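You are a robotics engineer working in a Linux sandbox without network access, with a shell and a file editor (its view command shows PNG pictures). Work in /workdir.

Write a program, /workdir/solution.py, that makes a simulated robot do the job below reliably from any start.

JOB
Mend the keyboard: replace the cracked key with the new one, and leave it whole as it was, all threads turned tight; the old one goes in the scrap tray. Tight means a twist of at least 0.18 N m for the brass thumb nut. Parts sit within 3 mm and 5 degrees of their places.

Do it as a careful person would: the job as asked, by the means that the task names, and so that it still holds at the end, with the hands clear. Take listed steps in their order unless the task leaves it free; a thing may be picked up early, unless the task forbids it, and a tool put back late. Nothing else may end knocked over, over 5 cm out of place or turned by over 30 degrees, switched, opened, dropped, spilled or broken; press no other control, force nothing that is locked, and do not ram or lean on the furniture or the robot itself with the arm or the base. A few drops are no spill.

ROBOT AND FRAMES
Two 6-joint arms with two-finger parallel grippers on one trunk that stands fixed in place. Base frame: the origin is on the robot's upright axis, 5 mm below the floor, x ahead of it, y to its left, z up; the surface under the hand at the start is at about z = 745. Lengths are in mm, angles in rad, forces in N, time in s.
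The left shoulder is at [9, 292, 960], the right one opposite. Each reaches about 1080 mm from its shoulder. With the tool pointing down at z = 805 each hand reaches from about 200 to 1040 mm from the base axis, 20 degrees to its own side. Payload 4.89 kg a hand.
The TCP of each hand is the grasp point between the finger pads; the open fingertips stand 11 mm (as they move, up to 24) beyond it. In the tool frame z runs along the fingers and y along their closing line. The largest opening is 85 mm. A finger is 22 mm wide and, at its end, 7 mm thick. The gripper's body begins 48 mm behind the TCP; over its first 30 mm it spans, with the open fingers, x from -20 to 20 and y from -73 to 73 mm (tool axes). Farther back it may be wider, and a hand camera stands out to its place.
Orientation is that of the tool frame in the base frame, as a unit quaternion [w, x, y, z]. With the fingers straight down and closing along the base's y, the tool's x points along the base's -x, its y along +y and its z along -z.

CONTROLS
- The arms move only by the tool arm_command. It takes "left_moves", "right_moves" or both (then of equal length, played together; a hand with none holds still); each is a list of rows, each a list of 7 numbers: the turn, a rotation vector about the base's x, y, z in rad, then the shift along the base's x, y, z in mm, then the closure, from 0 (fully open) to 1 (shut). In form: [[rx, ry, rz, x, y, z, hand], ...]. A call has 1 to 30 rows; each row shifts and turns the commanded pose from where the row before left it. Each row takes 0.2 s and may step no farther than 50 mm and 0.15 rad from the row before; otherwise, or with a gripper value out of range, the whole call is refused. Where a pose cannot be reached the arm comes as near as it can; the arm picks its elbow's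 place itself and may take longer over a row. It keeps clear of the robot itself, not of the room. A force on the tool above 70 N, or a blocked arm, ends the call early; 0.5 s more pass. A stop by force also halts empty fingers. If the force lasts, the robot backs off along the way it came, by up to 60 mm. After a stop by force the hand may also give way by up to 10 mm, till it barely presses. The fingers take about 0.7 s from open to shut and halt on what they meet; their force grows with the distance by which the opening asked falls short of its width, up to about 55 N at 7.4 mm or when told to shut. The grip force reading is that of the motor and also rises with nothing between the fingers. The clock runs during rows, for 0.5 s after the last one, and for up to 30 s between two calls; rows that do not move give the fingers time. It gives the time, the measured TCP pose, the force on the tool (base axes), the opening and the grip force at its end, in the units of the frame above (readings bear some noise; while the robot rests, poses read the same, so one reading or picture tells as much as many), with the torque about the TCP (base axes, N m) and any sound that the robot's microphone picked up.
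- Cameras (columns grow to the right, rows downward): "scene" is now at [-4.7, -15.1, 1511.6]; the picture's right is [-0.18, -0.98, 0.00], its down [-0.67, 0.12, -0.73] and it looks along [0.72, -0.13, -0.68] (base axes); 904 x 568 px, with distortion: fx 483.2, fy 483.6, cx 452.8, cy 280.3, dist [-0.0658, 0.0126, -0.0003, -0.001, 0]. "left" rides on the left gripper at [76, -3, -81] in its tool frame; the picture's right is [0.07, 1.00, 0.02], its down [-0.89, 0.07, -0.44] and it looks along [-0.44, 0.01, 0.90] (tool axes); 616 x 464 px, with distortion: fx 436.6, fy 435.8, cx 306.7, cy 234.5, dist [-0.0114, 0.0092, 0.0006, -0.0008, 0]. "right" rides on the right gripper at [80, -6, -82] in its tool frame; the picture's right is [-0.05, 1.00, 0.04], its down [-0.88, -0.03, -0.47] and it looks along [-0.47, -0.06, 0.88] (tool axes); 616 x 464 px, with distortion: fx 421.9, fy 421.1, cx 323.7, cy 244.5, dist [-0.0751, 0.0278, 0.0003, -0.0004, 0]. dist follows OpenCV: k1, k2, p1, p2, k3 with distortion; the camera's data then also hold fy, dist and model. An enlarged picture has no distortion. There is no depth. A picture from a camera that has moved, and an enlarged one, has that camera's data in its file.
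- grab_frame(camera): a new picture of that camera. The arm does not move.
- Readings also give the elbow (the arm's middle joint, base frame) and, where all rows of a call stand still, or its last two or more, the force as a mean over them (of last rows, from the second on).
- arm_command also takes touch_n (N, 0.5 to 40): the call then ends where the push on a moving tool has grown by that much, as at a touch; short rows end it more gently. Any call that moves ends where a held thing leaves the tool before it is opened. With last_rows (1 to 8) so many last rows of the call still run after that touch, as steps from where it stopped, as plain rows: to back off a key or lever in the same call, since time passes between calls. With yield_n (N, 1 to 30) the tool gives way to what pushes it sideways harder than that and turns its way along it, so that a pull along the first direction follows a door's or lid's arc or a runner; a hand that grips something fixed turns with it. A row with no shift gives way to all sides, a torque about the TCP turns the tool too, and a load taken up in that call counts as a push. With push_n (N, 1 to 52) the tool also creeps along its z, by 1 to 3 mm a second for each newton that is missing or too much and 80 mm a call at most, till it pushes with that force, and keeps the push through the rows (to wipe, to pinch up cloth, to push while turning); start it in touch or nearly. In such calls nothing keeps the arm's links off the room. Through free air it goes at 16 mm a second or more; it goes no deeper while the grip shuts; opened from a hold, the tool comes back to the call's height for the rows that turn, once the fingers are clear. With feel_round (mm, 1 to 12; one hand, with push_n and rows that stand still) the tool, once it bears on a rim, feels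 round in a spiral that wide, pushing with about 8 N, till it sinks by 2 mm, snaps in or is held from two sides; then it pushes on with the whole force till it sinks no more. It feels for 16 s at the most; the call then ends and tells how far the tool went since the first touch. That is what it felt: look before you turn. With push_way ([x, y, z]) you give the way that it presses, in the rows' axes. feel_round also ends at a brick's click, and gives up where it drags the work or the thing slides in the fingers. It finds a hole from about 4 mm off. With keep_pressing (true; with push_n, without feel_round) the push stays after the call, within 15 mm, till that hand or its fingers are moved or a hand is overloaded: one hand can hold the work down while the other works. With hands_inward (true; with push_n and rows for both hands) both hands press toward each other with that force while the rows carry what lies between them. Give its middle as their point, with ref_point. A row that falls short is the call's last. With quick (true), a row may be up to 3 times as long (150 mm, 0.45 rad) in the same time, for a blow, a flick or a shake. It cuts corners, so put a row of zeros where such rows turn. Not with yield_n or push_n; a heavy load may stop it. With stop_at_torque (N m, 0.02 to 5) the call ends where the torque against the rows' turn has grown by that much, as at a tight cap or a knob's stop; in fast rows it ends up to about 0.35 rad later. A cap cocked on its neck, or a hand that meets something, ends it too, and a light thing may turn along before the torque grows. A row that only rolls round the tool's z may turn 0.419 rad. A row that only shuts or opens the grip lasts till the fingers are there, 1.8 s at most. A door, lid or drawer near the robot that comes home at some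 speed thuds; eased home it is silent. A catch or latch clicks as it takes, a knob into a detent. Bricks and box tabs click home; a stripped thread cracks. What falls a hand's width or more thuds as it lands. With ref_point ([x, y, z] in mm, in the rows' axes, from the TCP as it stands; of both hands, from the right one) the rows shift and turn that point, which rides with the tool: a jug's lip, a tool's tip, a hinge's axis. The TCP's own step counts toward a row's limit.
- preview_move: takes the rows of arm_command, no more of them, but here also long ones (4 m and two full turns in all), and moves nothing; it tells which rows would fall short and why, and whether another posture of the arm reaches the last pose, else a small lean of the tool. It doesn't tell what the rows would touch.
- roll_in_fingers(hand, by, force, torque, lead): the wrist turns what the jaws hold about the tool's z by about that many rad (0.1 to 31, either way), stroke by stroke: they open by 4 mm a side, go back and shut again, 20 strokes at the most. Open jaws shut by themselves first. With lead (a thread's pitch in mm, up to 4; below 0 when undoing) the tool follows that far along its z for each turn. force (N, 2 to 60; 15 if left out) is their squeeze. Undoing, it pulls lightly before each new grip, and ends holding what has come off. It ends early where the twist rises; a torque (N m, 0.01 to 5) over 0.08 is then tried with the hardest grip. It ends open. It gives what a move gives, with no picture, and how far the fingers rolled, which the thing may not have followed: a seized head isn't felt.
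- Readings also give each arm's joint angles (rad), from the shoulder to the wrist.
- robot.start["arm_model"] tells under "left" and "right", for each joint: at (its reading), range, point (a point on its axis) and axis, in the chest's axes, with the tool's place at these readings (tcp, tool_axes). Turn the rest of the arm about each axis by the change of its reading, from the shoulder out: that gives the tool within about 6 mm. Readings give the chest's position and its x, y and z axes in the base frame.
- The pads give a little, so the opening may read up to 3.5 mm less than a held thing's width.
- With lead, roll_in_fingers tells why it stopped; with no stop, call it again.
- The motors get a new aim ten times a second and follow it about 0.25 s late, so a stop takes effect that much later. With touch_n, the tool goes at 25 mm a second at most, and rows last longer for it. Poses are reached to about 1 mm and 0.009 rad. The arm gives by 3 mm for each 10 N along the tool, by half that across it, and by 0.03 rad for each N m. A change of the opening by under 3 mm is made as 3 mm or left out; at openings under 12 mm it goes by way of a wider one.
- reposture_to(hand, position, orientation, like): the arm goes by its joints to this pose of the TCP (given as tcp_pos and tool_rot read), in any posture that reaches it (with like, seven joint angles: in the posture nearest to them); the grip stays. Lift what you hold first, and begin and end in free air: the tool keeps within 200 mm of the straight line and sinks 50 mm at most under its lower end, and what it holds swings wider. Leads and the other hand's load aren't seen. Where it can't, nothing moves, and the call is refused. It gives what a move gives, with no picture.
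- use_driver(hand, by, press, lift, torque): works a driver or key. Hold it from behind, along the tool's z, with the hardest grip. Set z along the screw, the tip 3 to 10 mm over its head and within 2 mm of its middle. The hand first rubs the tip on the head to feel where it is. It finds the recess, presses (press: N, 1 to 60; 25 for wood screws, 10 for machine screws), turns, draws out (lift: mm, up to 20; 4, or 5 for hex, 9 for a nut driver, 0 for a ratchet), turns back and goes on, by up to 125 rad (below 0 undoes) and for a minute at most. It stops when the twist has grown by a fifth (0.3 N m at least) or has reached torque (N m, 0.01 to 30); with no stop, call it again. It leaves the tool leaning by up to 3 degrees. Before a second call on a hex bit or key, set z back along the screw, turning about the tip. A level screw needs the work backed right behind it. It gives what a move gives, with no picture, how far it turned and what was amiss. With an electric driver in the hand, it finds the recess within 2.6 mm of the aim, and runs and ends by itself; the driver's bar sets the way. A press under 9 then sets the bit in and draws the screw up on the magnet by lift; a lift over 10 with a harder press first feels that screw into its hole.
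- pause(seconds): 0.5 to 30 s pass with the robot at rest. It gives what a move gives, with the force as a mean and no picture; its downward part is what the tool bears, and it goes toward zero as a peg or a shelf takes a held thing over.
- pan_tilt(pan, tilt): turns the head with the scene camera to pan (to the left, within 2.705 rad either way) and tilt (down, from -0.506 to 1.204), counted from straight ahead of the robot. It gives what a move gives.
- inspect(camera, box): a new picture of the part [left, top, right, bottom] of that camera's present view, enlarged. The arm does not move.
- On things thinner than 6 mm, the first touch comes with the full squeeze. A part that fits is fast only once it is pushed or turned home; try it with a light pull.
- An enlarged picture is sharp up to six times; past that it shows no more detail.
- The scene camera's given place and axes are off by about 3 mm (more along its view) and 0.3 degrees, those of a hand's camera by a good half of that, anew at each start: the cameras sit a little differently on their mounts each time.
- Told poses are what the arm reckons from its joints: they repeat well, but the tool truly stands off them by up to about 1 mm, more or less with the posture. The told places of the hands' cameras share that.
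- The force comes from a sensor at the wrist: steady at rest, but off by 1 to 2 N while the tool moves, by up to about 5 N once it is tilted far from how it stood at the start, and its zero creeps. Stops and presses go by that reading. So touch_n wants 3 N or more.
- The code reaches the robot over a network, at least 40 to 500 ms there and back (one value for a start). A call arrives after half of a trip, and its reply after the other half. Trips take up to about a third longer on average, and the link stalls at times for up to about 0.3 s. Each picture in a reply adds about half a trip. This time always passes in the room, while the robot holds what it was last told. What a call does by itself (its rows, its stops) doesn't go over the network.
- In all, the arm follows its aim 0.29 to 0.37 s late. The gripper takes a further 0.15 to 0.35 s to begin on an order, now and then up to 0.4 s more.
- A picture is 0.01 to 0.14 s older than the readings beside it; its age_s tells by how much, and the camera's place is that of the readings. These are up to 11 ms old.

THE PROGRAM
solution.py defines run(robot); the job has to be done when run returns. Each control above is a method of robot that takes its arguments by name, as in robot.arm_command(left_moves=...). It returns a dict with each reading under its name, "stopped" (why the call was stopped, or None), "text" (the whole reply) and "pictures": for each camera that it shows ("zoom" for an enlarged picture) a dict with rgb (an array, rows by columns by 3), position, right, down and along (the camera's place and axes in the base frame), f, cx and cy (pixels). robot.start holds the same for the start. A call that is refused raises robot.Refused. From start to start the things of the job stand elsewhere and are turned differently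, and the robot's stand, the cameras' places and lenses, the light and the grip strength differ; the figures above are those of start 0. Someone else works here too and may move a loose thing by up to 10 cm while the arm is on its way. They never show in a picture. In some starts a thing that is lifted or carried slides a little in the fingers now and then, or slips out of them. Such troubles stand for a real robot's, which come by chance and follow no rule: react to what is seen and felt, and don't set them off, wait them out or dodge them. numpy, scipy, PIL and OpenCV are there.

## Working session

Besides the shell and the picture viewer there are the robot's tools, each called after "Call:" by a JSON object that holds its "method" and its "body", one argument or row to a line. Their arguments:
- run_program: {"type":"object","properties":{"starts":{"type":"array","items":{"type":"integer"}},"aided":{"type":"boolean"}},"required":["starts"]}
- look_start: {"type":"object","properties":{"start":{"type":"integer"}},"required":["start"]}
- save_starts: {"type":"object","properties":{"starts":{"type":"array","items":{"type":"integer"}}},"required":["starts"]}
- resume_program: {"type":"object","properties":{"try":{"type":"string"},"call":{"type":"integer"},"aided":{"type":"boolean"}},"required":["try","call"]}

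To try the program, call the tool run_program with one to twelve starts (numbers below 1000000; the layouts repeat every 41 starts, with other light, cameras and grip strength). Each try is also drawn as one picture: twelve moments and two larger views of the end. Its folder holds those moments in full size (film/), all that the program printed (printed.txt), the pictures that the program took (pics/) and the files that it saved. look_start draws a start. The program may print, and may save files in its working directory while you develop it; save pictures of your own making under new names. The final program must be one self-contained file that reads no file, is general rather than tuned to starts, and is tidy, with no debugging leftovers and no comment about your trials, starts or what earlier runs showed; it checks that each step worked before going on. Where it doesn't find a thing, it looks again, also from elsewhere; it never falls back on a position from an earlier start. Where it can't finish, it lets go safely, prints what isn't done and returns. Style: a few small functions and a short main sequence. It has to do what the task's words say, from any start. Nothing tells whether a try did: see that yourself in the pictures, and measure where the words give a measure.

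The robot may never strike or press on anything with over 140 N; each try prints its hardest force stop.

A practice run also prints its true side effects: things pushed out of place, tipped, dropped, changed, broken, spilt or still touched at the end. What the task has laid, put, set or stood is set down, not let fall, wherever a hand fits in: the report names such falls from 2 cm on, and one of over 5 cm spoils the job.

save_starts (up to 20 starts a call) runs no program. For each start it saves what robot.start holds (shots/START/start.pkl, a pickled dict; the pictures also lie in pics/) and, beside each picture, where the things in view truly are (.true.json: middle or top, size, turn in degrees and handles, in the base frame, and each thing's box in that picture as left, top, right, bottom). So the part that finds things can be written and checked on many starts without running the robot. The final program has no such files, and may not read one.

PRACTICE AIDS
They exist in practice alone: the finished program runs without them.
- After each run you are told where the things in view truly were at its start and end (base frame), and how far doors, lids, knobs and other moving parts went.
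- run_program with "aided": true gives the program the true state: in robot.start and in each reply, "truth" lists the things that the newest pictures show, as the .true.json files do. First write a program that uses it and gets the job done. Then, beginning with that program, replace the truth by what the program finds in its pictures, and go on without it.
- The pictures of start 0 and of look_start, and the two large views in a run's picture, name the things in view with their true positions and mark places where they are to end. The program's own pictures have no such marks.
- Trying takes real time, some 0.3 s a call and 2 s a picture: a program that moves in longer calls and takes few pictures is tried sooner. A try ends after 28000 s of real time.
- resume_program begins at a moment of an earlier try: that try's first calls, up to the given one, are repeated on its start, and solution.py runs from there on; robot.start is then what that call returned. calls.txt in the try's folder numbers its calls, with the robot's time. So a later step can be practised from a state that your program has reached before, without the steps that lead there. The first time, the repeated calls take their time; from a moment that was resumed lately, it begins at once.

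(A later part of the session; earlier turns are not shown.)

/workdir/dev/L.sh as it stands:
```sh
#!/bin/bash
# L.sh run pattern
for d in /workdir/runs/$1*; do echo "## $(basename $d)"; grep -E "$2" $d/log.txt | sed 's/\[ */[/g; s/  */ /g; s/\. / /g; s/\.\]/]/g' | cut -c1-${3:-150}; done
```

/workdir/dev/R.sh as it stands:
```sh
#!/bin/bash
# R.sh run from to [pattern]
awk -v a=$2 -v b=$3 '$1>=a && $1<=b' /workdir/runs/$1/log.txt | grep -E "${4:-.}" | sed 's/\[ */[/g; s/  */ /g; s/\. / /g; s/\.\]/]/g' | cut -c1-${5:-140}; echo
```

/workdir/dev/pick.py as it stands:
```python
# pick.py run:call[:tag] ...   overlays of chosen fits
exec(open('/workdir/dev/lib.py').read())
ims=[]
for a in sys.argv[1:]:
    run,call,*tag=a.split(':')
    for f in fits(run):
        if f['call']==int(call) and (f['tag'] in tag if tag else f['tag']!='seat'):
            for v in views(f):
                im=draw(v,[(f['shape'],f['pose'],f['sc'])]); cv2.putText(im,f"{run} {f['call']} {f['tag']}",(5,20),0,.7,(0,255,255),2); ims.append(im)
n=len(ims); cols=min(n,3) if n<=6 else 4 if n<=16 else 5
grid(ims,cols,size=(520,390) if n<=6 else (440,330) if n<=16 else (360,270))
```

Call:
{"method": "run_program", "body": {
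  "starts": [41,42,43,44,45,46,47,49],
  "aided": true
}}

```text
start 41: the program ran to its end; ended at 1519 s after 296 calls; force stops 0; side effects: none; picture: runs/029_start41/film.png
truly, at the start (base frame, mm): c piano key middle [821.0, -355.0, 792.0], turned 81.0 degrees; c sharp piano key middle [796.0, -341.0, 792.0], turned 81.0 degrees; new key middle [811.0, -120.0, 760.0], turned 84.0 degrees; d sharp piano key middle [801.0, -312.0, 792.0], turned 81.0 degrees; e piano key middle [828.0, -307.0, 792.0], turned 81.0 degrees; f piano key middle [832.0, -283.0, 792.0], turned 81.0 degrees; f sharp piano key middle [807.0, -270.0, 792.0], turned 81.0 degrees; g piano key middle [836.0, -259.0, 792.0], turned 81.0 degrees; g sharp piano key middle [811.0, -242.0, 792.0], turned 81.0 degrees; a piano key middle [840.0, -234.0, 792.0], turned 81.0 degrees; a sharp piano key middle [816.0, -215.0, 792.0], turned 81.0 degrees; b piano key middle [843.0, -210.0, 792.0], turned 81.0 degrees; key stop rail middle [754.0, -271.0, 807.0], turned 81.0 degrees; name board middle [851.0, -286.0, 824.0], turned 81.0 degrees; brass thumb nut middle [739.0, -373.0, 821.0], turned 81.0 degrees; brass thumb nut middle [770.0, -168.0, 821.0], turned 81.0 degrees
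truly, at the end (base frame, mm): c piano key middle [821.0, -355.0, 792.0], turned 81.0 degrees; c sharp piano key middle [796.0, -341.0, 792.0], turned 81.0 degrees; new key middle [825.0, -331.0, 792.0], turned 81.0 degrees; d sharp piano key middle [801.0, -312.0, 792.0], turned 81.0 degrees; e piano key middle [828.0, -307.0, 792.0], turned 81.0 degrees; f piano key middle [832.0, -283.0, 792.0], turned 81.0 degrees; f sharp piano key middle [807.0, -270.0, 792.0], turned 81.0 degrees; g piano key middle [836.0, -259.0, 792.0], turned 81.0 degrees; g sharp piano key middle [811.0, -242.0, 792.0], turned 81.0 degrees; a piano key middle [840.0, -234.0, 792.0], turned 81.0 degrees; a sharp piano key middle [816.0, -215.0, 792.0], turned 81.0 degrees; b piano key middle [843.0, -210.0, 792.0], turned 81.0 degrees; key stop rail middle [755.0, -270.0, 807.0], turned 81.0 degrees; name board middle [852.0, -284.0, 824.0], turned 81.0 degrees; brass thumb nut middle [739.0, -373.0, 821.0], turned 83.0 degrees; brass thumb nut middle [770.0, -168.0, 821.0], turned 71.0 degrees
The keyboard is mended.

start 42: the program ran to its end; ended at 1485 s after 345 calls; force stops 0; side effects: none; picture: runs/029_start42/film.png
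truly, at the start (base frame, mm): c piano key middle [857.0, -274.0, 790.0], turned 102.0 degrees; c sharp piano key middle [831.0, -270.0, 790.0], turned 102.0 degrees; new key middle [891.0, -24.0, 771.0], turned -89.0 degrees; d sharp piano key middle [825.0, -243.0, 790.0], turned 102.0 degrees; e piano key middle [848.0, -229.0, 790.0], turned 102.0 degrees; f piano key middle [843.0, -207.0, 790.0], turned 102.0 degrees; f sharp piano key middle [817.0, -204.0, 790.0], turned 102.0 degrees; g piano key middle [838.0, -185.0, 790.0], turned 102.0 degrees; g sharp piano key middle [811.0, -179.0, 790.0], turned 102.0 degrees; a piano key middle [834.0, -162.0, 790.0], turned 102.0 degrees; a sharp piano key middle [806.0, -153.0, 790.0], turned 102.0 degrees; b piano key middle [829.0, -140.0, 790.0], turned 102.0 degrees; key stop rail middle [771.0, -222.0, 804.0], turned 102.0 degrees; name board middle [860.0, -203.0, 820.0], turned 102.0 degrees; brass thumb nut middle [791.0, -317.0, 817.0], turned 102.0 degrees; brass thumb nut middle [751.0, -127.0, 817.0], turned 102.0 degrees
truly, at the end (base frame, mm): c piano key middle [857.0, -273.0, 790.0], turned 102.0 degrees; c sharp piano key middle [831.0, -270.0, 790.0], turned 102.0 degrees; new key middle [853.0, -251.0, 790.0], turned 102.0 degrees; d sharp piano key middle [825.0, -243.0, 790.0], turned 102.0 degrees; e piano key middle [848.0, -230.0, 790.0], turned 102.0 degrees; f piano key middle [843.0, -207.0, 790.0], turned 102.0 degrees; f sharp piano key middle [817.0, -204.0, 790.0], turned 102.0 degrees; g piano key middle [838.0, -185.0, 790.0], turned 102.0 degrees; g sharp piano key middle [811.0, -178.0, 790.0], turned 102.0 degrees; a piano key middle [834.0, -162.0, 790.0], turned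 102.0 degrees; a sharp piano key middle [806.0, -153.0, 790.0], turned 102.0 degrees; b piano key middle [829.0, -140.0, 790.0], turned 102.0 degrees; key stop rail middle [772.0, -221.0, 804.0], turned 102.0 degrees; name board middle [860.0, -203.0, 820.0], turned 102.0 degrees; brass thumb nut middle [791.0, -317.0, 817.0], turned 22.0 degrees; brass thumb nut middle [751.0, -127.0, 817.0], turned 8.0 degrees
The keyboard is mended.

start 43: the program ran to its end; ended at 1567 s after 311 calls; force stops 0; side effects: none; picture: runs/029_start43/film.png
truly, at the start (base frame, mm): c piano key middle [488.0, 159.0, 792.0], turned -79.0 degrees; c sharp piano key middle [517.0, 154.0, 792.0], turned -79.0 degrees; new key middle [540.0, -94.0, 759.0], turned 103.0 degrees; d sharp piano key middle [522.0, 124.0, 792.0], turned -79.0 degrees; e piano key middle [497.0, 109.0, 792.0], turned -79.0 degrees; f piano key middle [502.0, 85.0, 792.0], turned -79.0 degrees; f sharp piano key middle [530.0, 81.0, 792.0], turned -79.0 degrees; g piano key middle [506.0, 60.0, 792.0], turned -79.0 degrees; g sharp piano key middle [536.0, 52.0, 792.0], turned -79.0 degrees; a piano key middle [511.0, 35.0, 792.0], turned -79.0 degrees; a sharp piano key middle [541.0, 24.0, 792.0], turned -79.0 degrees; b piano key middle [515.0, 10.0, 792.0], turned -79.0 degrees; key stop rail middle [581.0, 99.0, 808.0], turned -79.0 degrees; name board middle [482.0, 81.0, 825.0], turned -79.0 degrees; brass thumb nut middle [562.0, 205.0, 822.0], turned -79.0 degrees; brass thumb nut middle [601.0, -6.0, 822.0], turned -79.0 degrees
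truly, at the end (base frame, mm): c piano key middle [488.0, 159.0, 792.0], turned -79.0 degrees; c sharp piano key middle [517.0, 154.0, 792.0], turned -79.0 degrees; new key middle [492.0, 134.0, 792.0], turned -79.0 degrees; d sharp piano key middle [522.0, 124.0, 792.0], turned -79.0 degrees; e piano key middle [497.0, 109.0, 792.0], turned -79.0 degrees; f piano key middle [502.0, 85.0, 792.0], turned -79.0 degrees; f sharp piano key middle [530.0, 81.0, 792.0], turned -79.0 degrees; g piano key middle [506.0, 60.0, 792.0], turned -79.0 degrees; g sharp piano key middle [536.0, 52.0, 792.0], turned -79.0 degrees; a piano key middle [511.0, 35.0, 792.0], turned -79.0 degrees; a sharp piano key middle [541.0, 24.0, 792.0], turned -79.0 degrees; b piano key middle [515.0, 10.0, 792.0], turned -79.0 degrees; key stop rail middle [580.0, 100.0, 808.0], turned -79.0 degrees; name board middle [482.0, 81.0, 825.0], turned -79.0 degrees; brass thumb nut middle [562.0, 205.0, 822.0], turned -143.0 degrees; brass thumb nut middle [601.0, -6.0, 822.0], turned 167.0 degrees
The keyboard is mended.

start 44: the program ran to its end; ended at 718 s after 190 calls; force stops 0; side effects: none; picture: runs/029_start44/film.png
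truly, at the start (base frame, mm): c piano key middle [795.0, -196.0, 790.0], turned 97.0 degrees; c sharp piano key middle [767.0, -189.0, 790.0], turned 97.0 degrees; new key middle [720.0, 69.0, 766.0], turned 109.0 degrees; d sharp piano key middle [763.0, -159.0, 790.0], turned 97.0 degrees; e piano key middle [790.0, -145.0, 790.0], turned 97.0 degrees; f piano key middle [787.0, -120.0, 790.0], turned 97.0 degrees; f sharp piano key middle [758.0, -114.0, 790.0], turned 97.0 degrees; g piano key middle [784.0, -95.0, 790.0], turned 97.0 degrees; g sharp piano key middle [755.0, -86.0, 790.0], turned 97.0 degrees; a piano key middle [781.0, -70.0, 790.0], turned 97.0 degrees; a sharp piano key middle [751.0, -57.0, 790.0], turned 97.0 degrees; b piano key middle [778.0, -45.0, 790.0], turned 97.0 degrees; key stop rail middle [705.0, -129.0, 806.0], turned 97.0 degrees; name board middle [806.0, -118.0, 824.0], turned 97.0 degrees; brass thumb nut middle [718.0, -237.0, 820.0], turned 97.0 degrees; brass thumb nut middle [693.0, -22.0, 820.0], turned 97.0 degrees
truly, at the end (base frame, mm): c piano key middle [795.0, -196.0, 790.0], turned 97.0 degrees; c sharp piano key middle [767.0, -189.0, 790.0], turned 97.0 degrees; new key middle [720.0, 69.0, 766.0], turned 109.0 degrees; d sharp piano key middle [763.0, -159.0, 790.0], turned 97.0 degrees; e piano key middle [790.0, -145.0, 790.0], turned 97.0 degrees; f piano key middle [787.0, -120.0, 790.0], turned 97.0 degrees; f sharp piano key middle [758.0, -114.0, 790.0], turned 97.0 degrees; g piano key middle [784.0, -95.0, 790.0], turned 97.0 degrees; g sharp piano key middle [755.0, -86.0, 790.0], turned 97.0 degrees; a piano key middle [781.0, -70.0, 790.0], turned 97.0 degrees; a sharp piano key middle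 [751.0, -57.0, 790.0], turned 97.0 degrees; b piano key middle [778.0, -45.0, 790.0], turned 97.0 degrees; key stop rail middle [705.0, -129.0, 806.0], turned 97.0 degrees; name board middle [728.0, -508.0, 746.0], turned 98.0 degrees; brass thumb nut middle [604.0, -256.0, 755.0], turned -75.0 degrees; brass thumb nut middle [693.0, -22.0, 820.0], turned 97.0 degrees
Stopped: lost. Not done: take off the thumb nut, take off the thumb nut, take off the stop rail, scrap the cracked key, put on the new key, put on the stop rail, put on the thumb nut, put on the thumb nut, put on the name board

start 45: the program ran to its end; ended at 1456 s after 311 calls; force stops 0; side effects: none; picture: runs/029_start45/film.png
truly, at the start (base frame, mm): c piano key middle [860.0, -209.0, 783.0], turned 102.0 degrees; c sharp piano key middle [833.0, -205.0, 784.0], turned 102.0 degrees; new key middle [850.0, 80.0, 765.0], turned 90.0 degrees; d sharp piano key middle [827.0, -177.0, 784.0], turned 102.0 degrees; e piano key middle [851.0, -163.0, 783.0], turned 102.0 degrees; f piano key middle [846.0, -140.0, 783.0], turned 102.0 degrees; f sharp piano key middle [819.0, -137.0, 784.0], turned 102.0 degrees; g piano key middle [841.0, -117.0, 783.0], turned 102.0 degrees; g sharp piano key middle [813.0, -110.0, 784.0], turned 102.0 degrees; a piano key middle [836.0, -93.0, 783.0], turned 102.0 degrees; a sharp piano key middle [808.0, -84.0, 784.0], turned 102.0 degrees; b piano key middle [831.0, -70.0, 783.0], turned 102.0 degrees; key stop rail middle [771.0, -155.0, 799.0], turned 102.0 degrees; name board middle [864.0, -136.0, 815.0], turned 102.0 degrees; brass thumb nut middle [792.0, -254.0, 812.0], turned 102.0 degrees; brass thumb nut middle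 [751.0, -57.0, 812.0], turned 102.0 degrees
truly, at the end (base frame, mm): c piano key middle [860.0, -209.0, 783.0], turned 102.0 degrees; c sharp piano key middle [833.0, -205.0, 784.0], turned 102.0 degrees; new key middle [855.0, -186.0, 783.0], turned 102.0 degrees; d sharp piano key middle [827.0, -177.0, 784.0], turned 102.0 degrees; e piano key middle [851.0, -163.0, 783.0], turned 102.0 degrees; f piano key middle [846.0, -140.0, 783.0], turned 101.0 degrees; f sharp piano key middle [819.0, -137.0, 784.0], turned 102.0 degrees; g piano key middle [841.0, -117.0, 783.0], turned 102.0 degrees; g sharp piano key middle [813.0, -110.0, 784.0], turned 102.0 degrees; a piano key middle [836.0, -93.0, 783.0], turned 102.0 degrees; a sharp piano key middle [808.0, -84.0, 784.0], turned 102.0 degrees; b piano key middle [831.0, -70.0, 783.0], turned 102.0 degrees; key stop rail middle [772.0, -155.0, 799.0], turned 102.0 degrees; name board middle [864.0, -137.0, 815.0], turned 102.0 degrees; brass thumb nut middle [792.0, -254.0, 812.0], turned 47.0 degrees; brass thumb nut middle [751.0, -57.0, 812.0], turned 27.0 degrees
The keyboard is mended.

start 46: the program ran to its end; ended at 1672 s after 377 calls; force stops 0; side effects: none; picture: runs/029_start46/film.png
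truly, at the start (base frame, mm): c piano key middle [562.0, 151.0, 784.0], turned -77.0 degrees; c sharp piano key middle [590.0, 148.0, 785.0], turned -77.0 degrees; new key middle [607.0, -84.0, 753.0], turned -84.0 degrees; d sharp piano key middle [596.0, 120.0, 785.0], turned -77.0 degrees; e piano key middle [572.0, 104.0, 784.0], turned -77.0 degrees; f piano key middle [578.0, 81.0, 784.0], turned -77.0 degrees; f sharp piano key middle [605.0, 78.0, 785.0], turned -77.0 degrees; g piano key middle [583.0, 58.0, 784.0], turned -77.0 degrees; g sharp piano key middle [611.0, 52.0, 785.0], turned -77.0 degrees; a piano key middle [588.0, 34.0, 784.0], turned -77.0 degrees; a sharp piano key middle [617.0, 25.0, 785.0], turned -77.0 degrees; b piano key middle [593.0, 11.0, 784.0], turned -77.0 degrees; key stop rail middle [653.0, 98.0, 799.0], turned -77.0 degrees; name board middle [559.0, 77.0, 816.0], turned -77.0 degrees; brass thumb nut middle [631.0, 198.0, 813.0], turned -77.0 degrees; brass thumb nut middle [676.0, -2.0, 813.0], turned -77.0 degrees
truly, at the end (base frame, mm): c piano key middle [562.0, 151.0, 784.0], turned -77.0 degrees; c sharp piano key middle [590.0, 148.0, 785.0], turned -77.0 degrees; new key middle [567.0, 128.0, 784.0], turned -77.0 degrees; d sharp piano key middle [596.0, 120.0, 785.0], turned -77.0 degrees; e piano key middle [572.0, 104.0, 784.0], turned -77.0 degrees; f piano key middle [578.0, 81.0, 784.0], turned -77.0 degrees; f sharp piano key middle [605.0, 78.0, 785.0], turned -77.0 degrees; g piano key middle [583.0, 58.0, 784.0], turned -77.0 degrees; g sharp piano key middle [611.0, 52.0, 785.0], turned -77.0 degrees; a piano key middle [588.0, 34.0, 784.0], turned -77.0 degrees; a sharp piano key middle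 [617.0, 25.0, 785.0], turned -77.0 degrees; b piano key middle [593.0, 11.0, 784.0], turned -77.0 degrees; key stop rail middle [653.0, 97.0, 799.0], turned -77.0 degrees; name board middle [559.0, 75.0, 816.0], turned -77.0 degrees; brass thumb nut middle [631.0, 198.0, 813.0], turned -31.0 degrees; brass thumb nut middle [676.0, -2.0, 813.0], turned -179.0 degrees
The keyboard is mended.

start 47: the program ran to its end; ended at 814 s after 192 calls; force stops 0; side effects: none; picture: runs/029_start47/film.png
truly, at the start (base frame, mm): c piano key middle [656.0, 99.0, 781.0], turned -92.0 degrees; c sharp piano key middle [680.0, 90.0, 781.0], turned -92.0 degrees; new key middle [602.0, -125.0, 753.0], turned -91.0 degrees; d sharp piano key middle [679.0, 63.0, 781.0], turned -92.0 degrees; e piano key middle [655.0, 55.0, 781.0], turned -92.0 degrees; f piano key middle [654.0, 33.0, 781.0], turned -92.0 degrees; f sharp piano key middle [678.0, 25.0, 781.0], turned -92.0 degrees; g piano key middle [653.0, 11.0, 781.0], turned -92.0 degrees; g sharp piano key middle [677.0, 0.0, 781.0], turned -92.0 degrees; a piano key middle [653.0, -11.0, 781.0], turned -92.0 degrees; a sharp piano key middle [676.0, -25.0, 781.0], turned -92.0 degrees; b piano key middle [652.0, -33.0, 781.0], turned -92.0 degrees; key stop rail middle [725.0, 31.0, 795.0], turned -92.0 degrees; name board middle [637.0, 34.0, 810.0], turned -92.0 degrees; brass thumb nut middle [728.0, 125.0, 807.0], turned -92.0 degrees; brass thumb nut middle [722.0, -62.0, 807.0], turned -92.0 degrees
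truly, at the end (base frame, mm): c piano key middle [655.0, 99.0, 781.0], turned -92.0 degrees; c sharp piano key middle [680.0, 90.0, 781.0], turned -92.0 degrees; new key middle [602.0, -125.0, 753.0], turned -91.0 degrees; d sharp piano key middle [679.0, 63.0, 781.0], turned -92.0 degrees; e piano key middle [655.0, 55.0, 781.0], turned -92.0 degrees; f piano key middle [654.0, 33.0, 781.0], turned -92.0 degrees; f sharp piano key middle [678.0, 25.0, 781.0], turned -92.0 degrees; g piano key middle [653.0, 11.0, 781.0], turned -92.0 degrees; g sharp piano key middle [677.0, 0.0, 781.0], turned -92.0 degrees; a piano key middle [653.0, -11.0, 781.0], turned -92.0 degrees; a sharp piano key middle [676.0, -25.0, 781.0], turned -92.0 degrees; b piano key middle [652.0, -33.0, 781.0], turned -92.0 degrees; key stop rail middle [706.0, 104.0, 800.0], turned -85.0 degrees; name board middle [569.0, 362.0, 760.0], turned -92.0 degrees; brass thumb nut middle [564.0, 206.0, 745.0], turned -92.0 degrees; brass thumb nut middle [617.0, 232.0, 745.0], turned -92.0 degrees
Stopped: lost. Not done: take off the stop rail, scrap the cracked key, put on the new key, put on the stop rail, put on the thumb nut, put on the thumb nut, put on the name board

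start 49: the program ran to its end; ended at 1620 s after 325 calls; force stops 0; side effects: none; picture: runs/029_start49/film.png
truly, at the start (base frame, mm): c piano key middle [635.0, 215.0, 791.0], turned -102.0 degrees; c sharp piano key middle [657.0, 201.0, 792.0], turned -102.0 degrees; new key middle [690.0, -31.0, 774.0], turned 69.0 degrees; d sharp piano key middle [651.0, 175.0, 792.0], turned -102.0 degrees; e piano key middle [625.0, 171.0, 791.0], turned -102.0 degrees; f piano key middle [621.0, 149.0, 791.0], turned -102.0 degrees; f sharp piano key middle [643.0, 136.0, 792.0], turned -102.0 degrees; g piano key middle [616.0, 127.0, 791.0], turned -102.0 degrees; g sharp piano key middle [638.0, 111.0, 792.0], turned -102.0 degrees; a piano key middle [612.0, 105.0, 791.0], turned -102.0 degrees; a sharp piano key middle [633.0, 86.0, 792.0], turned -102.0 degrees; b piano key middle [607.0, 84.0, 791.0], turned -102.0 degrees; key stop rail middle [692.0, 134.0, 806.0], turned -102.0 degrees; name board middle [604.0, 153.0, 821.0], turned -102.0 degrees; brass thumb nut middle [711.0, 228.0, 818.0], turned -102.0 degrees; brass thumb nut middle [672.0, 41.0, 818.0], turned -102.0 degrees
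truly, at the end (base frame, mm): c piano key middle [635.0, 215.0, 791.0], turned -102.0 degrees; c sharp piano key middle [657.0, 201.0, 792.0], turned -102.0 degrees; new key middle [631.0, 193.0, 791.0], turned -102.0 degrees; d sharp piano key middle [651.0, 175.0, 792.0], turned -102.0 degrees; e piano key middle [625.0, 171.0, 791.0], turned -102.0 degrees; f piano key middle [621.0, 149.0, 791.0], turned -102.0 degrees; f sharp piano key middle [643.0, 136.0, 792.0], turned -102.0 degrees; g piano key middle [616.0, 127.0, 791.0], turned -102.0 degrees; g sharp piano key middle [638.0, 111.0, 792.0], turned -102.0 degrees; a piano key middle [612.0, 105.0, 791.0], turned -102.0 degrees; a sharp piano key middle [633.0, 86.0, 792.0], turned -102.0 degrees; b piano key middle [607.0, 84.0, 791.0], turned -102.0 degrees; key stop rail middle [691.0, 135.0, 806.0], turned -102.0 degrees; name board middle [603.0, 153.0, 821.0], turned -102.0 degrees; brass thumb nut middle [711.0, 228.0, 818.0], turned 139.0 degrees; brass thumb nut middle [672.0, 41.0, 818.0], turned 125.0 degrees
The keyboard is mended.
```

```bash
cd /workdir && for s in 41 42 43 44 45 46 47 49; do dev/L.sh 029_start$s '!! DROP|TROUBLE.*[^s]$|spotted [a-z]* [a-z]* [23]|SOUND' 140 | grep -v 'scrap tray' | head -12; done; python3 dev/pick.py $(dev/L.sh 029_start44 'spotted thumb' | sed -n 2p | awk '{print "029_start44:"$1}') $(dev/L.sh 029_start47 'spotted stop' | sed -n 2p | awk '{print "029_start47:"$1}')
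```

```text
## 029_start41
 77 606 !! DROP thumb nut ('carry', 0.9158944134618116) [-108.5 -48.4 48.5] 0.000
 87 629 spotted thumb nut 3 face 0 [-109.4 -49.4 7.9] 0.803 0.79 0.24 0.58 ERR [-0.6 -0.2 -0.3] tilt 0
 173 857 spotted new key 3 face 0 [156.6 -23.5 -31.4] 1.616 0.57 0.19 0.21 ERR [-1.5 0.8 0.1] tilt 0
 266 1432 !! DROP name board ('carry', 0.16065875821983067) [-109.2 -61.6 80.6] 0.000
 274 1448 spotted name board 3 face 0 [-208 -62.1 14.6] 0.038 0.67 0.34 0.36 ERR [-1.2 -0.1 -0.3] tilt 17
## 029_start42
 124 639 spotted cracked key 3 face 0 [29.9 -62.6 28.4] 1.543 0.43 0.26 0.24 no truth
 154 722 spotted new key 3 face 1 [323.3 -39.1 -32.9] -1.830 0.04 0.24 0.19 ERR [-162.6 122.4 17.2] tilt 2
 162 745 spotted new key 3 face 0 [-239.9 -66 -26.9] -0.034 0.18 0.17 0.13 ERR [-420.6 75.8 21.2] tilt 2
 168 763 spotted new key 3 face 0 [182.9 -135.4 -21.8] 1.276 0.15 0.12 0.06 ERR [13.9 -4.3 0.1] tilt 2
 175 785 spotted new key 3 face 0 [168 -164.8 -18.6] -1.756 0.52 0.17 0.28 ERR [-1.2 -0.1 -0.2] tilt 2
 184 818 !! DROP new key ('carry', 0.7600748909628771) [56.2 8 62.1] 0.000
 192 837 spotted new key 3 face 0 [63.5 10.3 22.7] -2.921 0.61 0.28 0.28 ERR [-0.3 -0.1 -0.2] tilt 2
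 268 1168 !! DROP thumb nut ('carry', 0.6976202833197066) [38.8 -2 44.7] 0.000
 278 1188 spotted thumb nut 3 face 0 [36.8 -4.6 19.3] 0.001 0.80 0.28 0.59 ERR [-0.3 0.2 -0.3] tilt 0
 289 1216 !! DROP thumb nut ('carry', 0.7101840534704954) [82.4 -1.2 45 ] 0.000
 299 1235 spotted thumb nut 3 face 0 [80.3 -1.4 19.5] -0.004 0.85 0.29 0.64 ERR [-0.4 0.4 -0.1] tilt 0
## 029_start43
 96 695 !! DROP stop rail ('lift', 31.364337035290795) [0.1 1.3 39.2] 0.000
 106 713 spotted stop rail 3 face 0 [-0.4 1.5 6 ] -0.001 0.32 ERR [0.1 0.4 -0.7] tilt 0
 115 734 spotted stop rail 3 face 0 [0 1.4 6 ] -0.001 0.36 ERR [0.5 0.3 -0.7] tilt 0
 149 818 !! DROP cracked key ('carry', 0.29587034844267723) [-12.4 -70.1 66.8] 0.000
 158 839 spotted cracked key 3 face 0 [-12.7 -67.4 34.6] 1.567 0.37 0.21 0.21 no truth
 188 929 spotted new key 3 face 0 [181.4 -84.9 -31.3] -1.525 0.57 0.19 0.27 ERR [-1.4 -1.6 1.3] tilt 0
 215 1005 !! DROP stop rail ('lift', 57.490309486871595) [-385.9 -6.8 10 ] 0.000
 225 1022 spotted stop rail 3 face 0 [-379.4 48.5 -52.4] -0.080 0.37 ERR [-1.4 55.5 -0.5] tilt 0
## 029_start44
 45 117 !! DROP name board ('carry', 0.916238508702842) [-132 -57.1 84 ] 0.000
 53 130 spotted name board 3 face 1 [-220.8 -41.5 -27.1] -0.067 0.28 0.40 0.29 ERR [-0.6 -0.8 -2.3] tilt 89
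 61 164 !! DROP name board ('lift', 52.03889139635644) [-220 -41.4 27.9] 0.000
 71 182 spotted name board 3 face 1 [-217.1 -50.8 -26.4] 0.056 0.44 0.45 0.22 ERR [1.2 -0.9 -2 ] tilt 91
 98 447 !! DROP thumb nut ('carry', 0.04413345811071423) [-112.9 0.8 49.7] 0.000
 109 471 spotted thumb nut 3 face 1 [-113 117.1 -37.7] 1.515 0.21 0.31 0.23 ERR [-0.4 -0.7 0.2] tilt 90
 118 496 spotted thumb nut 3 face 0 [189.8 -29.8 -38 ] 2.476 0.31 0.30 0.30 ERR [-80.6 -22.1 -65.1] tilt 0
 125 517 spotted thumb nut 3 face 0 [-40.9 -82.8 17.1] 2.493 0.29 0.23 0.28 ERR [68.2 156.4 -20.1] tilt 0
 132 540 spotted thumb nut 3 face 0 [196.7 -28.8 -41.9] 2.481 0.29 0.24 0.28 ERR [-87.7 -29.2 -64.9] tilt 0
 138 560 spotted thumb nut 3 face 1 [114.1 -112 39.6] -3.113 0.23 0.30 0.26 ERR [-4.4 113.1 12.5] tilt 0
 144 579 spotted thumb nut 3 face 2 [388.8 75.1 -44.7] 2.482 0.14 0.10 0.18 ERR [-171.7 -232.5 -67 ] tilt 0
## 029_start45
 46 137 !! DROP name board ('carry', 0.5481075635451373) [-75.2 -74.8 78.5] 0.000
 54 154 spotted name board 3 face 0 [-75.2 -74.8 43.8] 0.006 0.47 0.32 0.27 ERR [-0.2 -0.2 -1.1] tilt 0
 63 188 !! DROP name board ('carry', 0.15299174979649444) [-75 -75.5 77.5] 0.000
 71 205 spotted name board 3 face 0 [-75 -75.9 44.1] 0.004 0.61 0.33 0.30 ERR [0.2 -0.3 -0.8] tilt 0
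 191 861 spotted new key 3 face 0 [216.7 -114.7 -17.3] 1.370 0.63 0.28 0.22 ERR [-0 -0.8 1.5] tilt 0
 283 1380 !! DROP name board ('lift', 47.778744940785096) [-454.1 20.5 32.8] 0.000
 293 1402 spotted name board 3 face 0 [-453.1 20.2 -15.3] 0.016 0.64 0.10 0.01 ERR [-0.7 0.2 -0.2] tilt 0
## 029_start46
 46 125 !! DROP name board ('carry', 0.7534818275421599) [-100 -110.1 79.2] 0.000
 54 141 spotted name board 3 face 1 [-192.2 -134.7 -22.5] -0.184 0.29 0.56 0.28 ERR [-1.6 0.1 -1.6] tilt 87
 81 431 !! DROP thumb nut ('carry', 0.3530265469753453) [-117.2 -30.1 47.1] 0.000
 92 456 spotted thumb nut 3 face 0 [-141 -26.9 -47 ] 1.880 0.83 0.29 0.64 ERR [-0.6 1.1 0.2] tilt 0
 105 707 !! TROUBLE the thumb nut is stuck
 117 747 !! DROP thumb nut ('carry', 0.9600816659197626) [-121.1 -139 46.8] 0.000
 127 768 spotted thumb nut 3 face 0 [-187 -139.4 -45.9] 0.042 0.77 0.26 0.58 ERR [-0.5 -0.7 1.3] tilt 0
 180 899 spotted new key 3 face 0 [167.9 -74.4 -29.1] 1.456 0.55 0.15 0.15 ERR [-1 0.9 2 ] tilt 0
 269 1416 spotted name board 3 face 1 [-400.8 -120.7 -55.6] -0.068 0.35 0.58 0.23 ERR [3.9 -0.3 -2 ] tilt 90
## 029_start47
 90 533 !! DROP stop rail ('carry', 0.5358057080274025) [-75.2 -21.5 41.5] 0.000
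 100 552 spotted stop rail 3 face 0 [-74.2 -26.4 5.2] -0.022 0.64 ERR [0.8 0.4 -0.3] tilt 3
 110 577 !! DROP stop rail ('lift', 40.29969601460607) [-74.1 -27.1 45.3] 0.000
 120 600 spotted stop rail 3 face 0 [-6.4 -153.8 -1.5] -1.440 0.32 ERR [141.5 46 -20.6] tilt 90
 129 621 spotted stop rail 3 face 0 [58.6 30.4 -1.3] -1.437 0.18 ERR [-32.4 132.5 -39.3] tilt 90
 135 641 spotted stop rail 3 face 0 [174.9 -80.6 -33.7] -1.502 0.18 ERR [74.5 245.6 -28.5] tilt 90
 141 660 spotted stop rail 3 face 0 [91.7 -113.8 24.9] 1.555 0.21 ERR [-91.1 -166.9 -12.1] tilt 90
 148 681 spotted stop rail 3 face 0 [280.7 -1.2 -41.2] -1.544 0.15 ERR [-8.6 351.8 -63.8] tilt 90
 154 698 spotted stop rail 3 face 0 [312.3 -103.6 -34.4] -1.398 0.15 ERR [148.3 366.7 8.1] tilt 90
 161 716 spotted stop rail 3 face 0 [-63.9 30.1 0.3] 1.508 0.20 ERR [50.4 -4.8 -11.1] tilt 90
 167 735 spotted stop rail 3 face 0 [-44.1 -154.8 -1.6] -1.564 0.22 ERR [135.3 27.5 -8.6] tilt 90
## 029_start49
 123 706 !! DROP cracked key ('carry', 0.1721205308553494) [-7.5 -61.2 59.5] 0.000
 131 723 spotted cracked key 3 face 0 [-7.1 -58.5 29.5] 1.549 0.58 0.25 0.19 no truth
 160 810 spotted new key 3 face 0 [161 25.2 -17.7] -1.729 0.48 0.25 0.28 ERR [-1.1 -0.1 -0.5] tilt 0
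 169 841 !! DROP new key ('carry', 0.0025805686136757267) [126.7 11.8 101.2] 0.000
 177 860 spotted new key 3 face 1 [165 -43.5 -36 ] -1.430 0.25 0.63 0.41 ERR [0 -0.1 -1.8] tilt 90
 209 985 !! DROP new key ('carry', 0.47786469170862145) [-87.8 -61.5 60 ] 0.000
 217 1002 spotted new key 3 face 2 [-85.2 -65.6 3.8] 1.731 0.17 0.17 0.23 ERR [-170.1 -180.9 81.9] tilt 0
 226 1047 spotted new key 3 face 0 [-305.9 68.7 -28.6] 2.470 0.62 0.25 0.27 ERR [-0.2 0.3 -0.5] tilt 0
```

View /tmp/a.png

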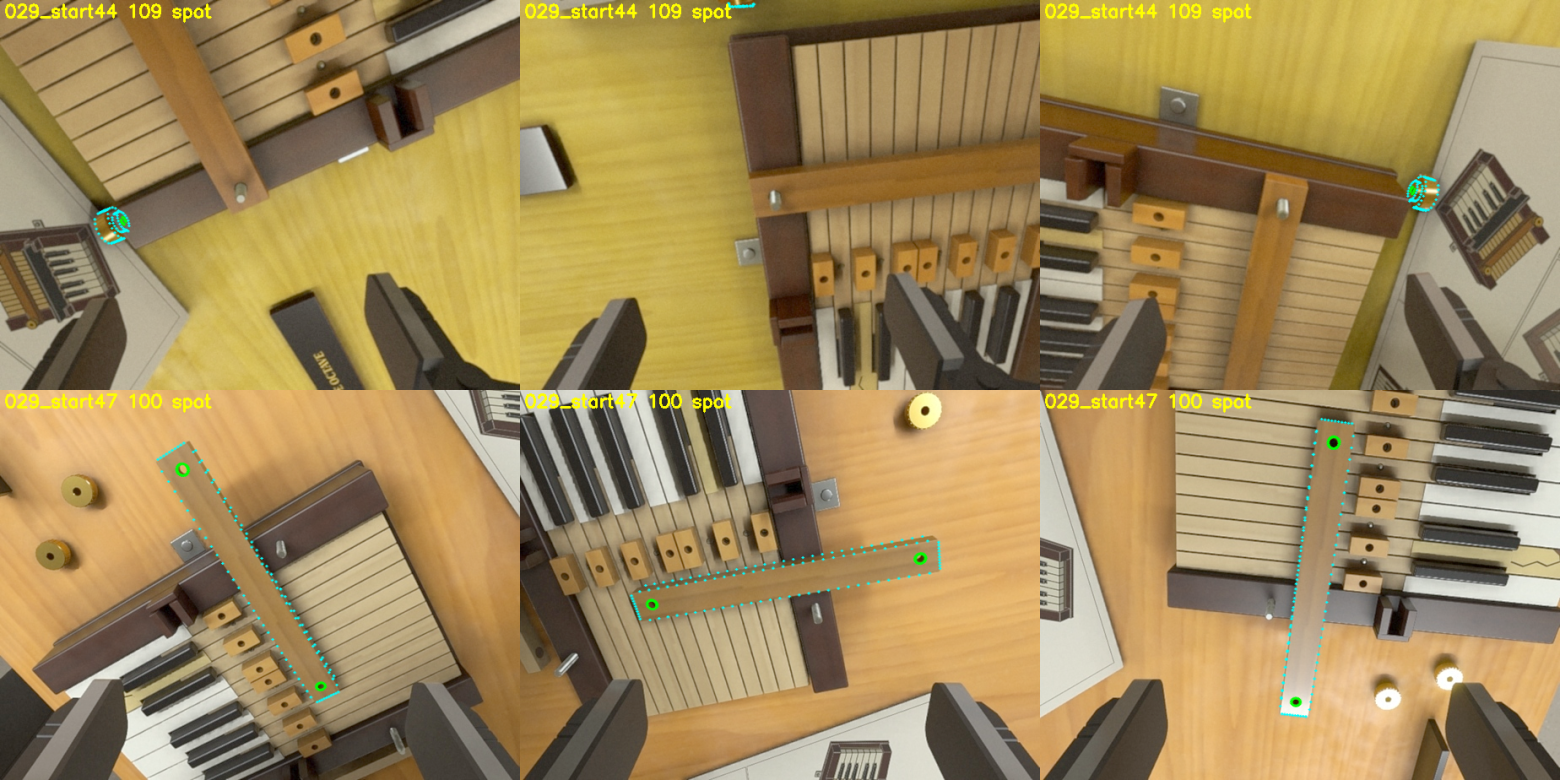

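```bash
cd /workdir && dev/R.sh 029_start43 85 260 'confirm . stop|!!|spotted stop' ; dev/L.sh 029 'confirm 1' ; python3 dev/pick.py 029_start43:106 029_start43:225 029_start47:120
```

```text
 93 684 confirm 2 stop rail 0.480 moved [0 0 -1.5 0.1 0.5 0.3] ERR [-0.1 0.5 0.1] tilt 0
 96 695 !! DROP stop rail ('lift', 31.364337035290795) [0.1 1.3 39.2] 0.000
 97 696 !! TROUBLE the stop rail slipped out of the fingers
 106 713 spotted stop rail 3 face 0 [-0.4 1.5 6 ] -0.001 0.32 ERR [0.1 0.4 -0.7] tilt 0
 109 720 spotted stop rail 1 face 0 [0.4 0.6 6.2] -0.002 0.34 ERR [0.9 -0.6 -0.5] tilt 0
 109 720 spotted stop rail 1 face 0 [0.1 0.6 6.3] -0.001 0.40 ERR [0.6 -0.6 -0.4] tilt 0
 115 734 spotted stop rail 3 face 0 [0 1.4 6 ] -0.001 0.36 ERR [0.5 0.3 -0.7] tilt 0
 119 746 confirm 2 stop rail 0.470 moved [0 0 -1.3 -0 -0.3 0.7] ERR [0.5 0.1 -0 ] tilt 0
 129 774 confirm 2 stop rail 0.580 moved [-13.8 3.6 6.5 -4.2 0.2 -0.4] ERR [-3.8 -0.4 -0.9] tilt 0
 149 818 !! DROP cracked key ('carry', 0.29587034844267723) [-12.4 -70.1 66.8] 0.000
 150 820 !! TROUBLE the cracked key slipped out of the fingers
 212 990 confirm 2 stop rail 0.600 moved [-0 0 -0.1 0 0.2 -0.2] ERR [-3.7 -0.2 -1.1] tilt 0
 215 1005 !! DROP stop rail ('lift', 57.490309486871595) [-385.9 -6.8 10 ] 0.000
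 216 1006 !! TROUBLE the stop rail slipped out of the fingers
 225 1022 spotted stop rail 3 face 0 [-379.4 48.5 -52.4] -0.080 0.37 ERR [-1.4 55.5 -0.5] tilt 0
 229 1032 confirm 2 stop rail 0.570 moved [0 0 1.9 -4.2 -0.4 0.2] ERR [-5.5 55.1 -0.3] tilt 0
 237 1055 confirm 2 stop rail 0.780 moved [-0.6 -5.2 -1 5 0.3 0.6] ERR [0.4 0.1 0.2] tilt 180
 244 1068 confirm 2 stop rail 0.530 moved [-10.1 1.6 -1 -0.1 -0.5 0 ] ERR [0.7 0.3 -0.2] tilt 180

## 029_start41
## 029_start42
## 029_start43
## 029_start44
## 029_start45
 297 1413 confirm 1 name board 0.800 moved [-0 0 -2 1.9 0.1 -0.1] ERR [1.1 0.3 -0.3] tilt 0
## 029_start46
 262 1397 confirm 1 name board 0.000 moved [-0 -0 -52.7 -0 -1.5 -0 ] ERR [49.4 -0.6 -1.7] tilt 90
## 029_start47
## 029_start49
```

View /tmp/a.png

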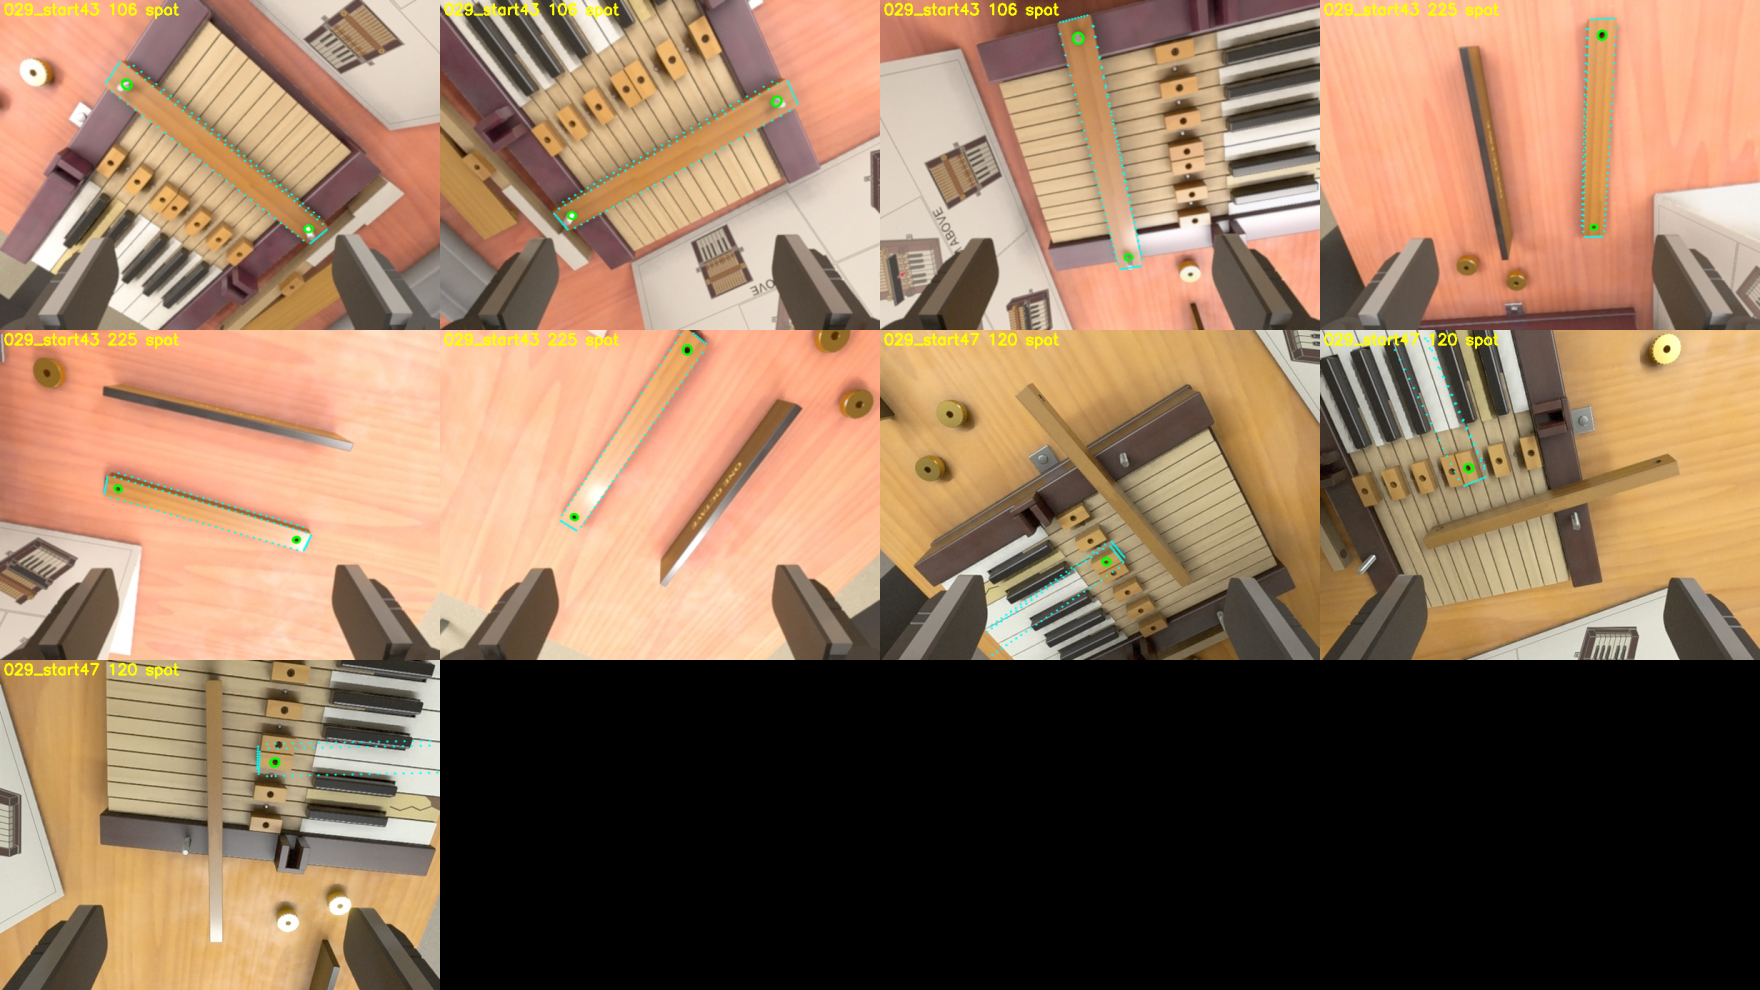

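```bash
cd /workdir && python3 dev/pick.py 029_start43:129 029_start43:229 029_start43:237; grep -h 'confirm . stop' runs/029*/log.txt | sed 's/\[ */[/g; s/  */ /g' | awk '{print $7, $15,$16,$17,$18,$19}' | sort | head -50 | cut -c1-40 | paste - - -
```

```text
0.420 ERR [-3.1 -0.5 -3.6] tilt	0.430 ERR [-3.1 -0.5 -3.5] tilt	0.450 ERR [0.5 -0.4 0. ]
0.460 ERR [0. -0.7 0.2] tilt	0.470 ERR [0.5 0.1 -0. ]	0.480 ERR [-0.1 0.5 0.1] tilt
0.510 ERR [-1.2 -0. -0.6] tilt	0.520 ERR [-0.5 0.2 0.1] tilt	0.520 ERR [-1.1 -0.3 -0. ]
0.530 ERR [1. -0.2 0.7] tilt	0.530 ] ERR [0.7 0.3 -0.2]	0.550 ERR [-0.8 0. -0.1] tilt
0.550 ] ERR [-0.3 0.5 0.8]	0.560 ] ERR [-1.1 0.1 -0.5]	0.570 ERR [-5.5 55.1 -0.3] tilt
0.580 ERR [-0. -0.6 -0.2] tilt	0.580 ERR [-3.8 -0.4 -0.9] tilt	0.590 ERR [-1. 0.2 0.1] tilt
0.600 ERR [-0.7 -0.6 -0.1] tilt	0.600 ERR [-3.7 -0.2 -1.1] tilt	0.620 ERR [0.4 0. -0. ]
0.630 ERR [-0.2 -0.7 -0. ]	0.640 ERR [-1.9 -0.1 -0.6] tilt	0.650 ] ERR [-0.2 0.2 -0.4]
0.660 ERR [-0.1 -0.9 -1.9] tilt	0.660 ] ERR [-0.3 0.6 0.9]	0.670 ERR [-0.2 0.2 -0.4] tilt
0.700 ERR [-0.8 -0.4 0.3] tilt	0.700 ERR [0.2 -0.3 0.6] tilt	0.710 ERR [0.2 0.3 0.3] tilt
0.710 ] ERR [-0.1 -1. -1.7]	0.740 ERR [0.5 0. 0.6] tilt	0.780 ERR [0.4 0.1 0.2] tilt
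0.800 ERR [-0.2 -0.3 -0.8] tilt		
```

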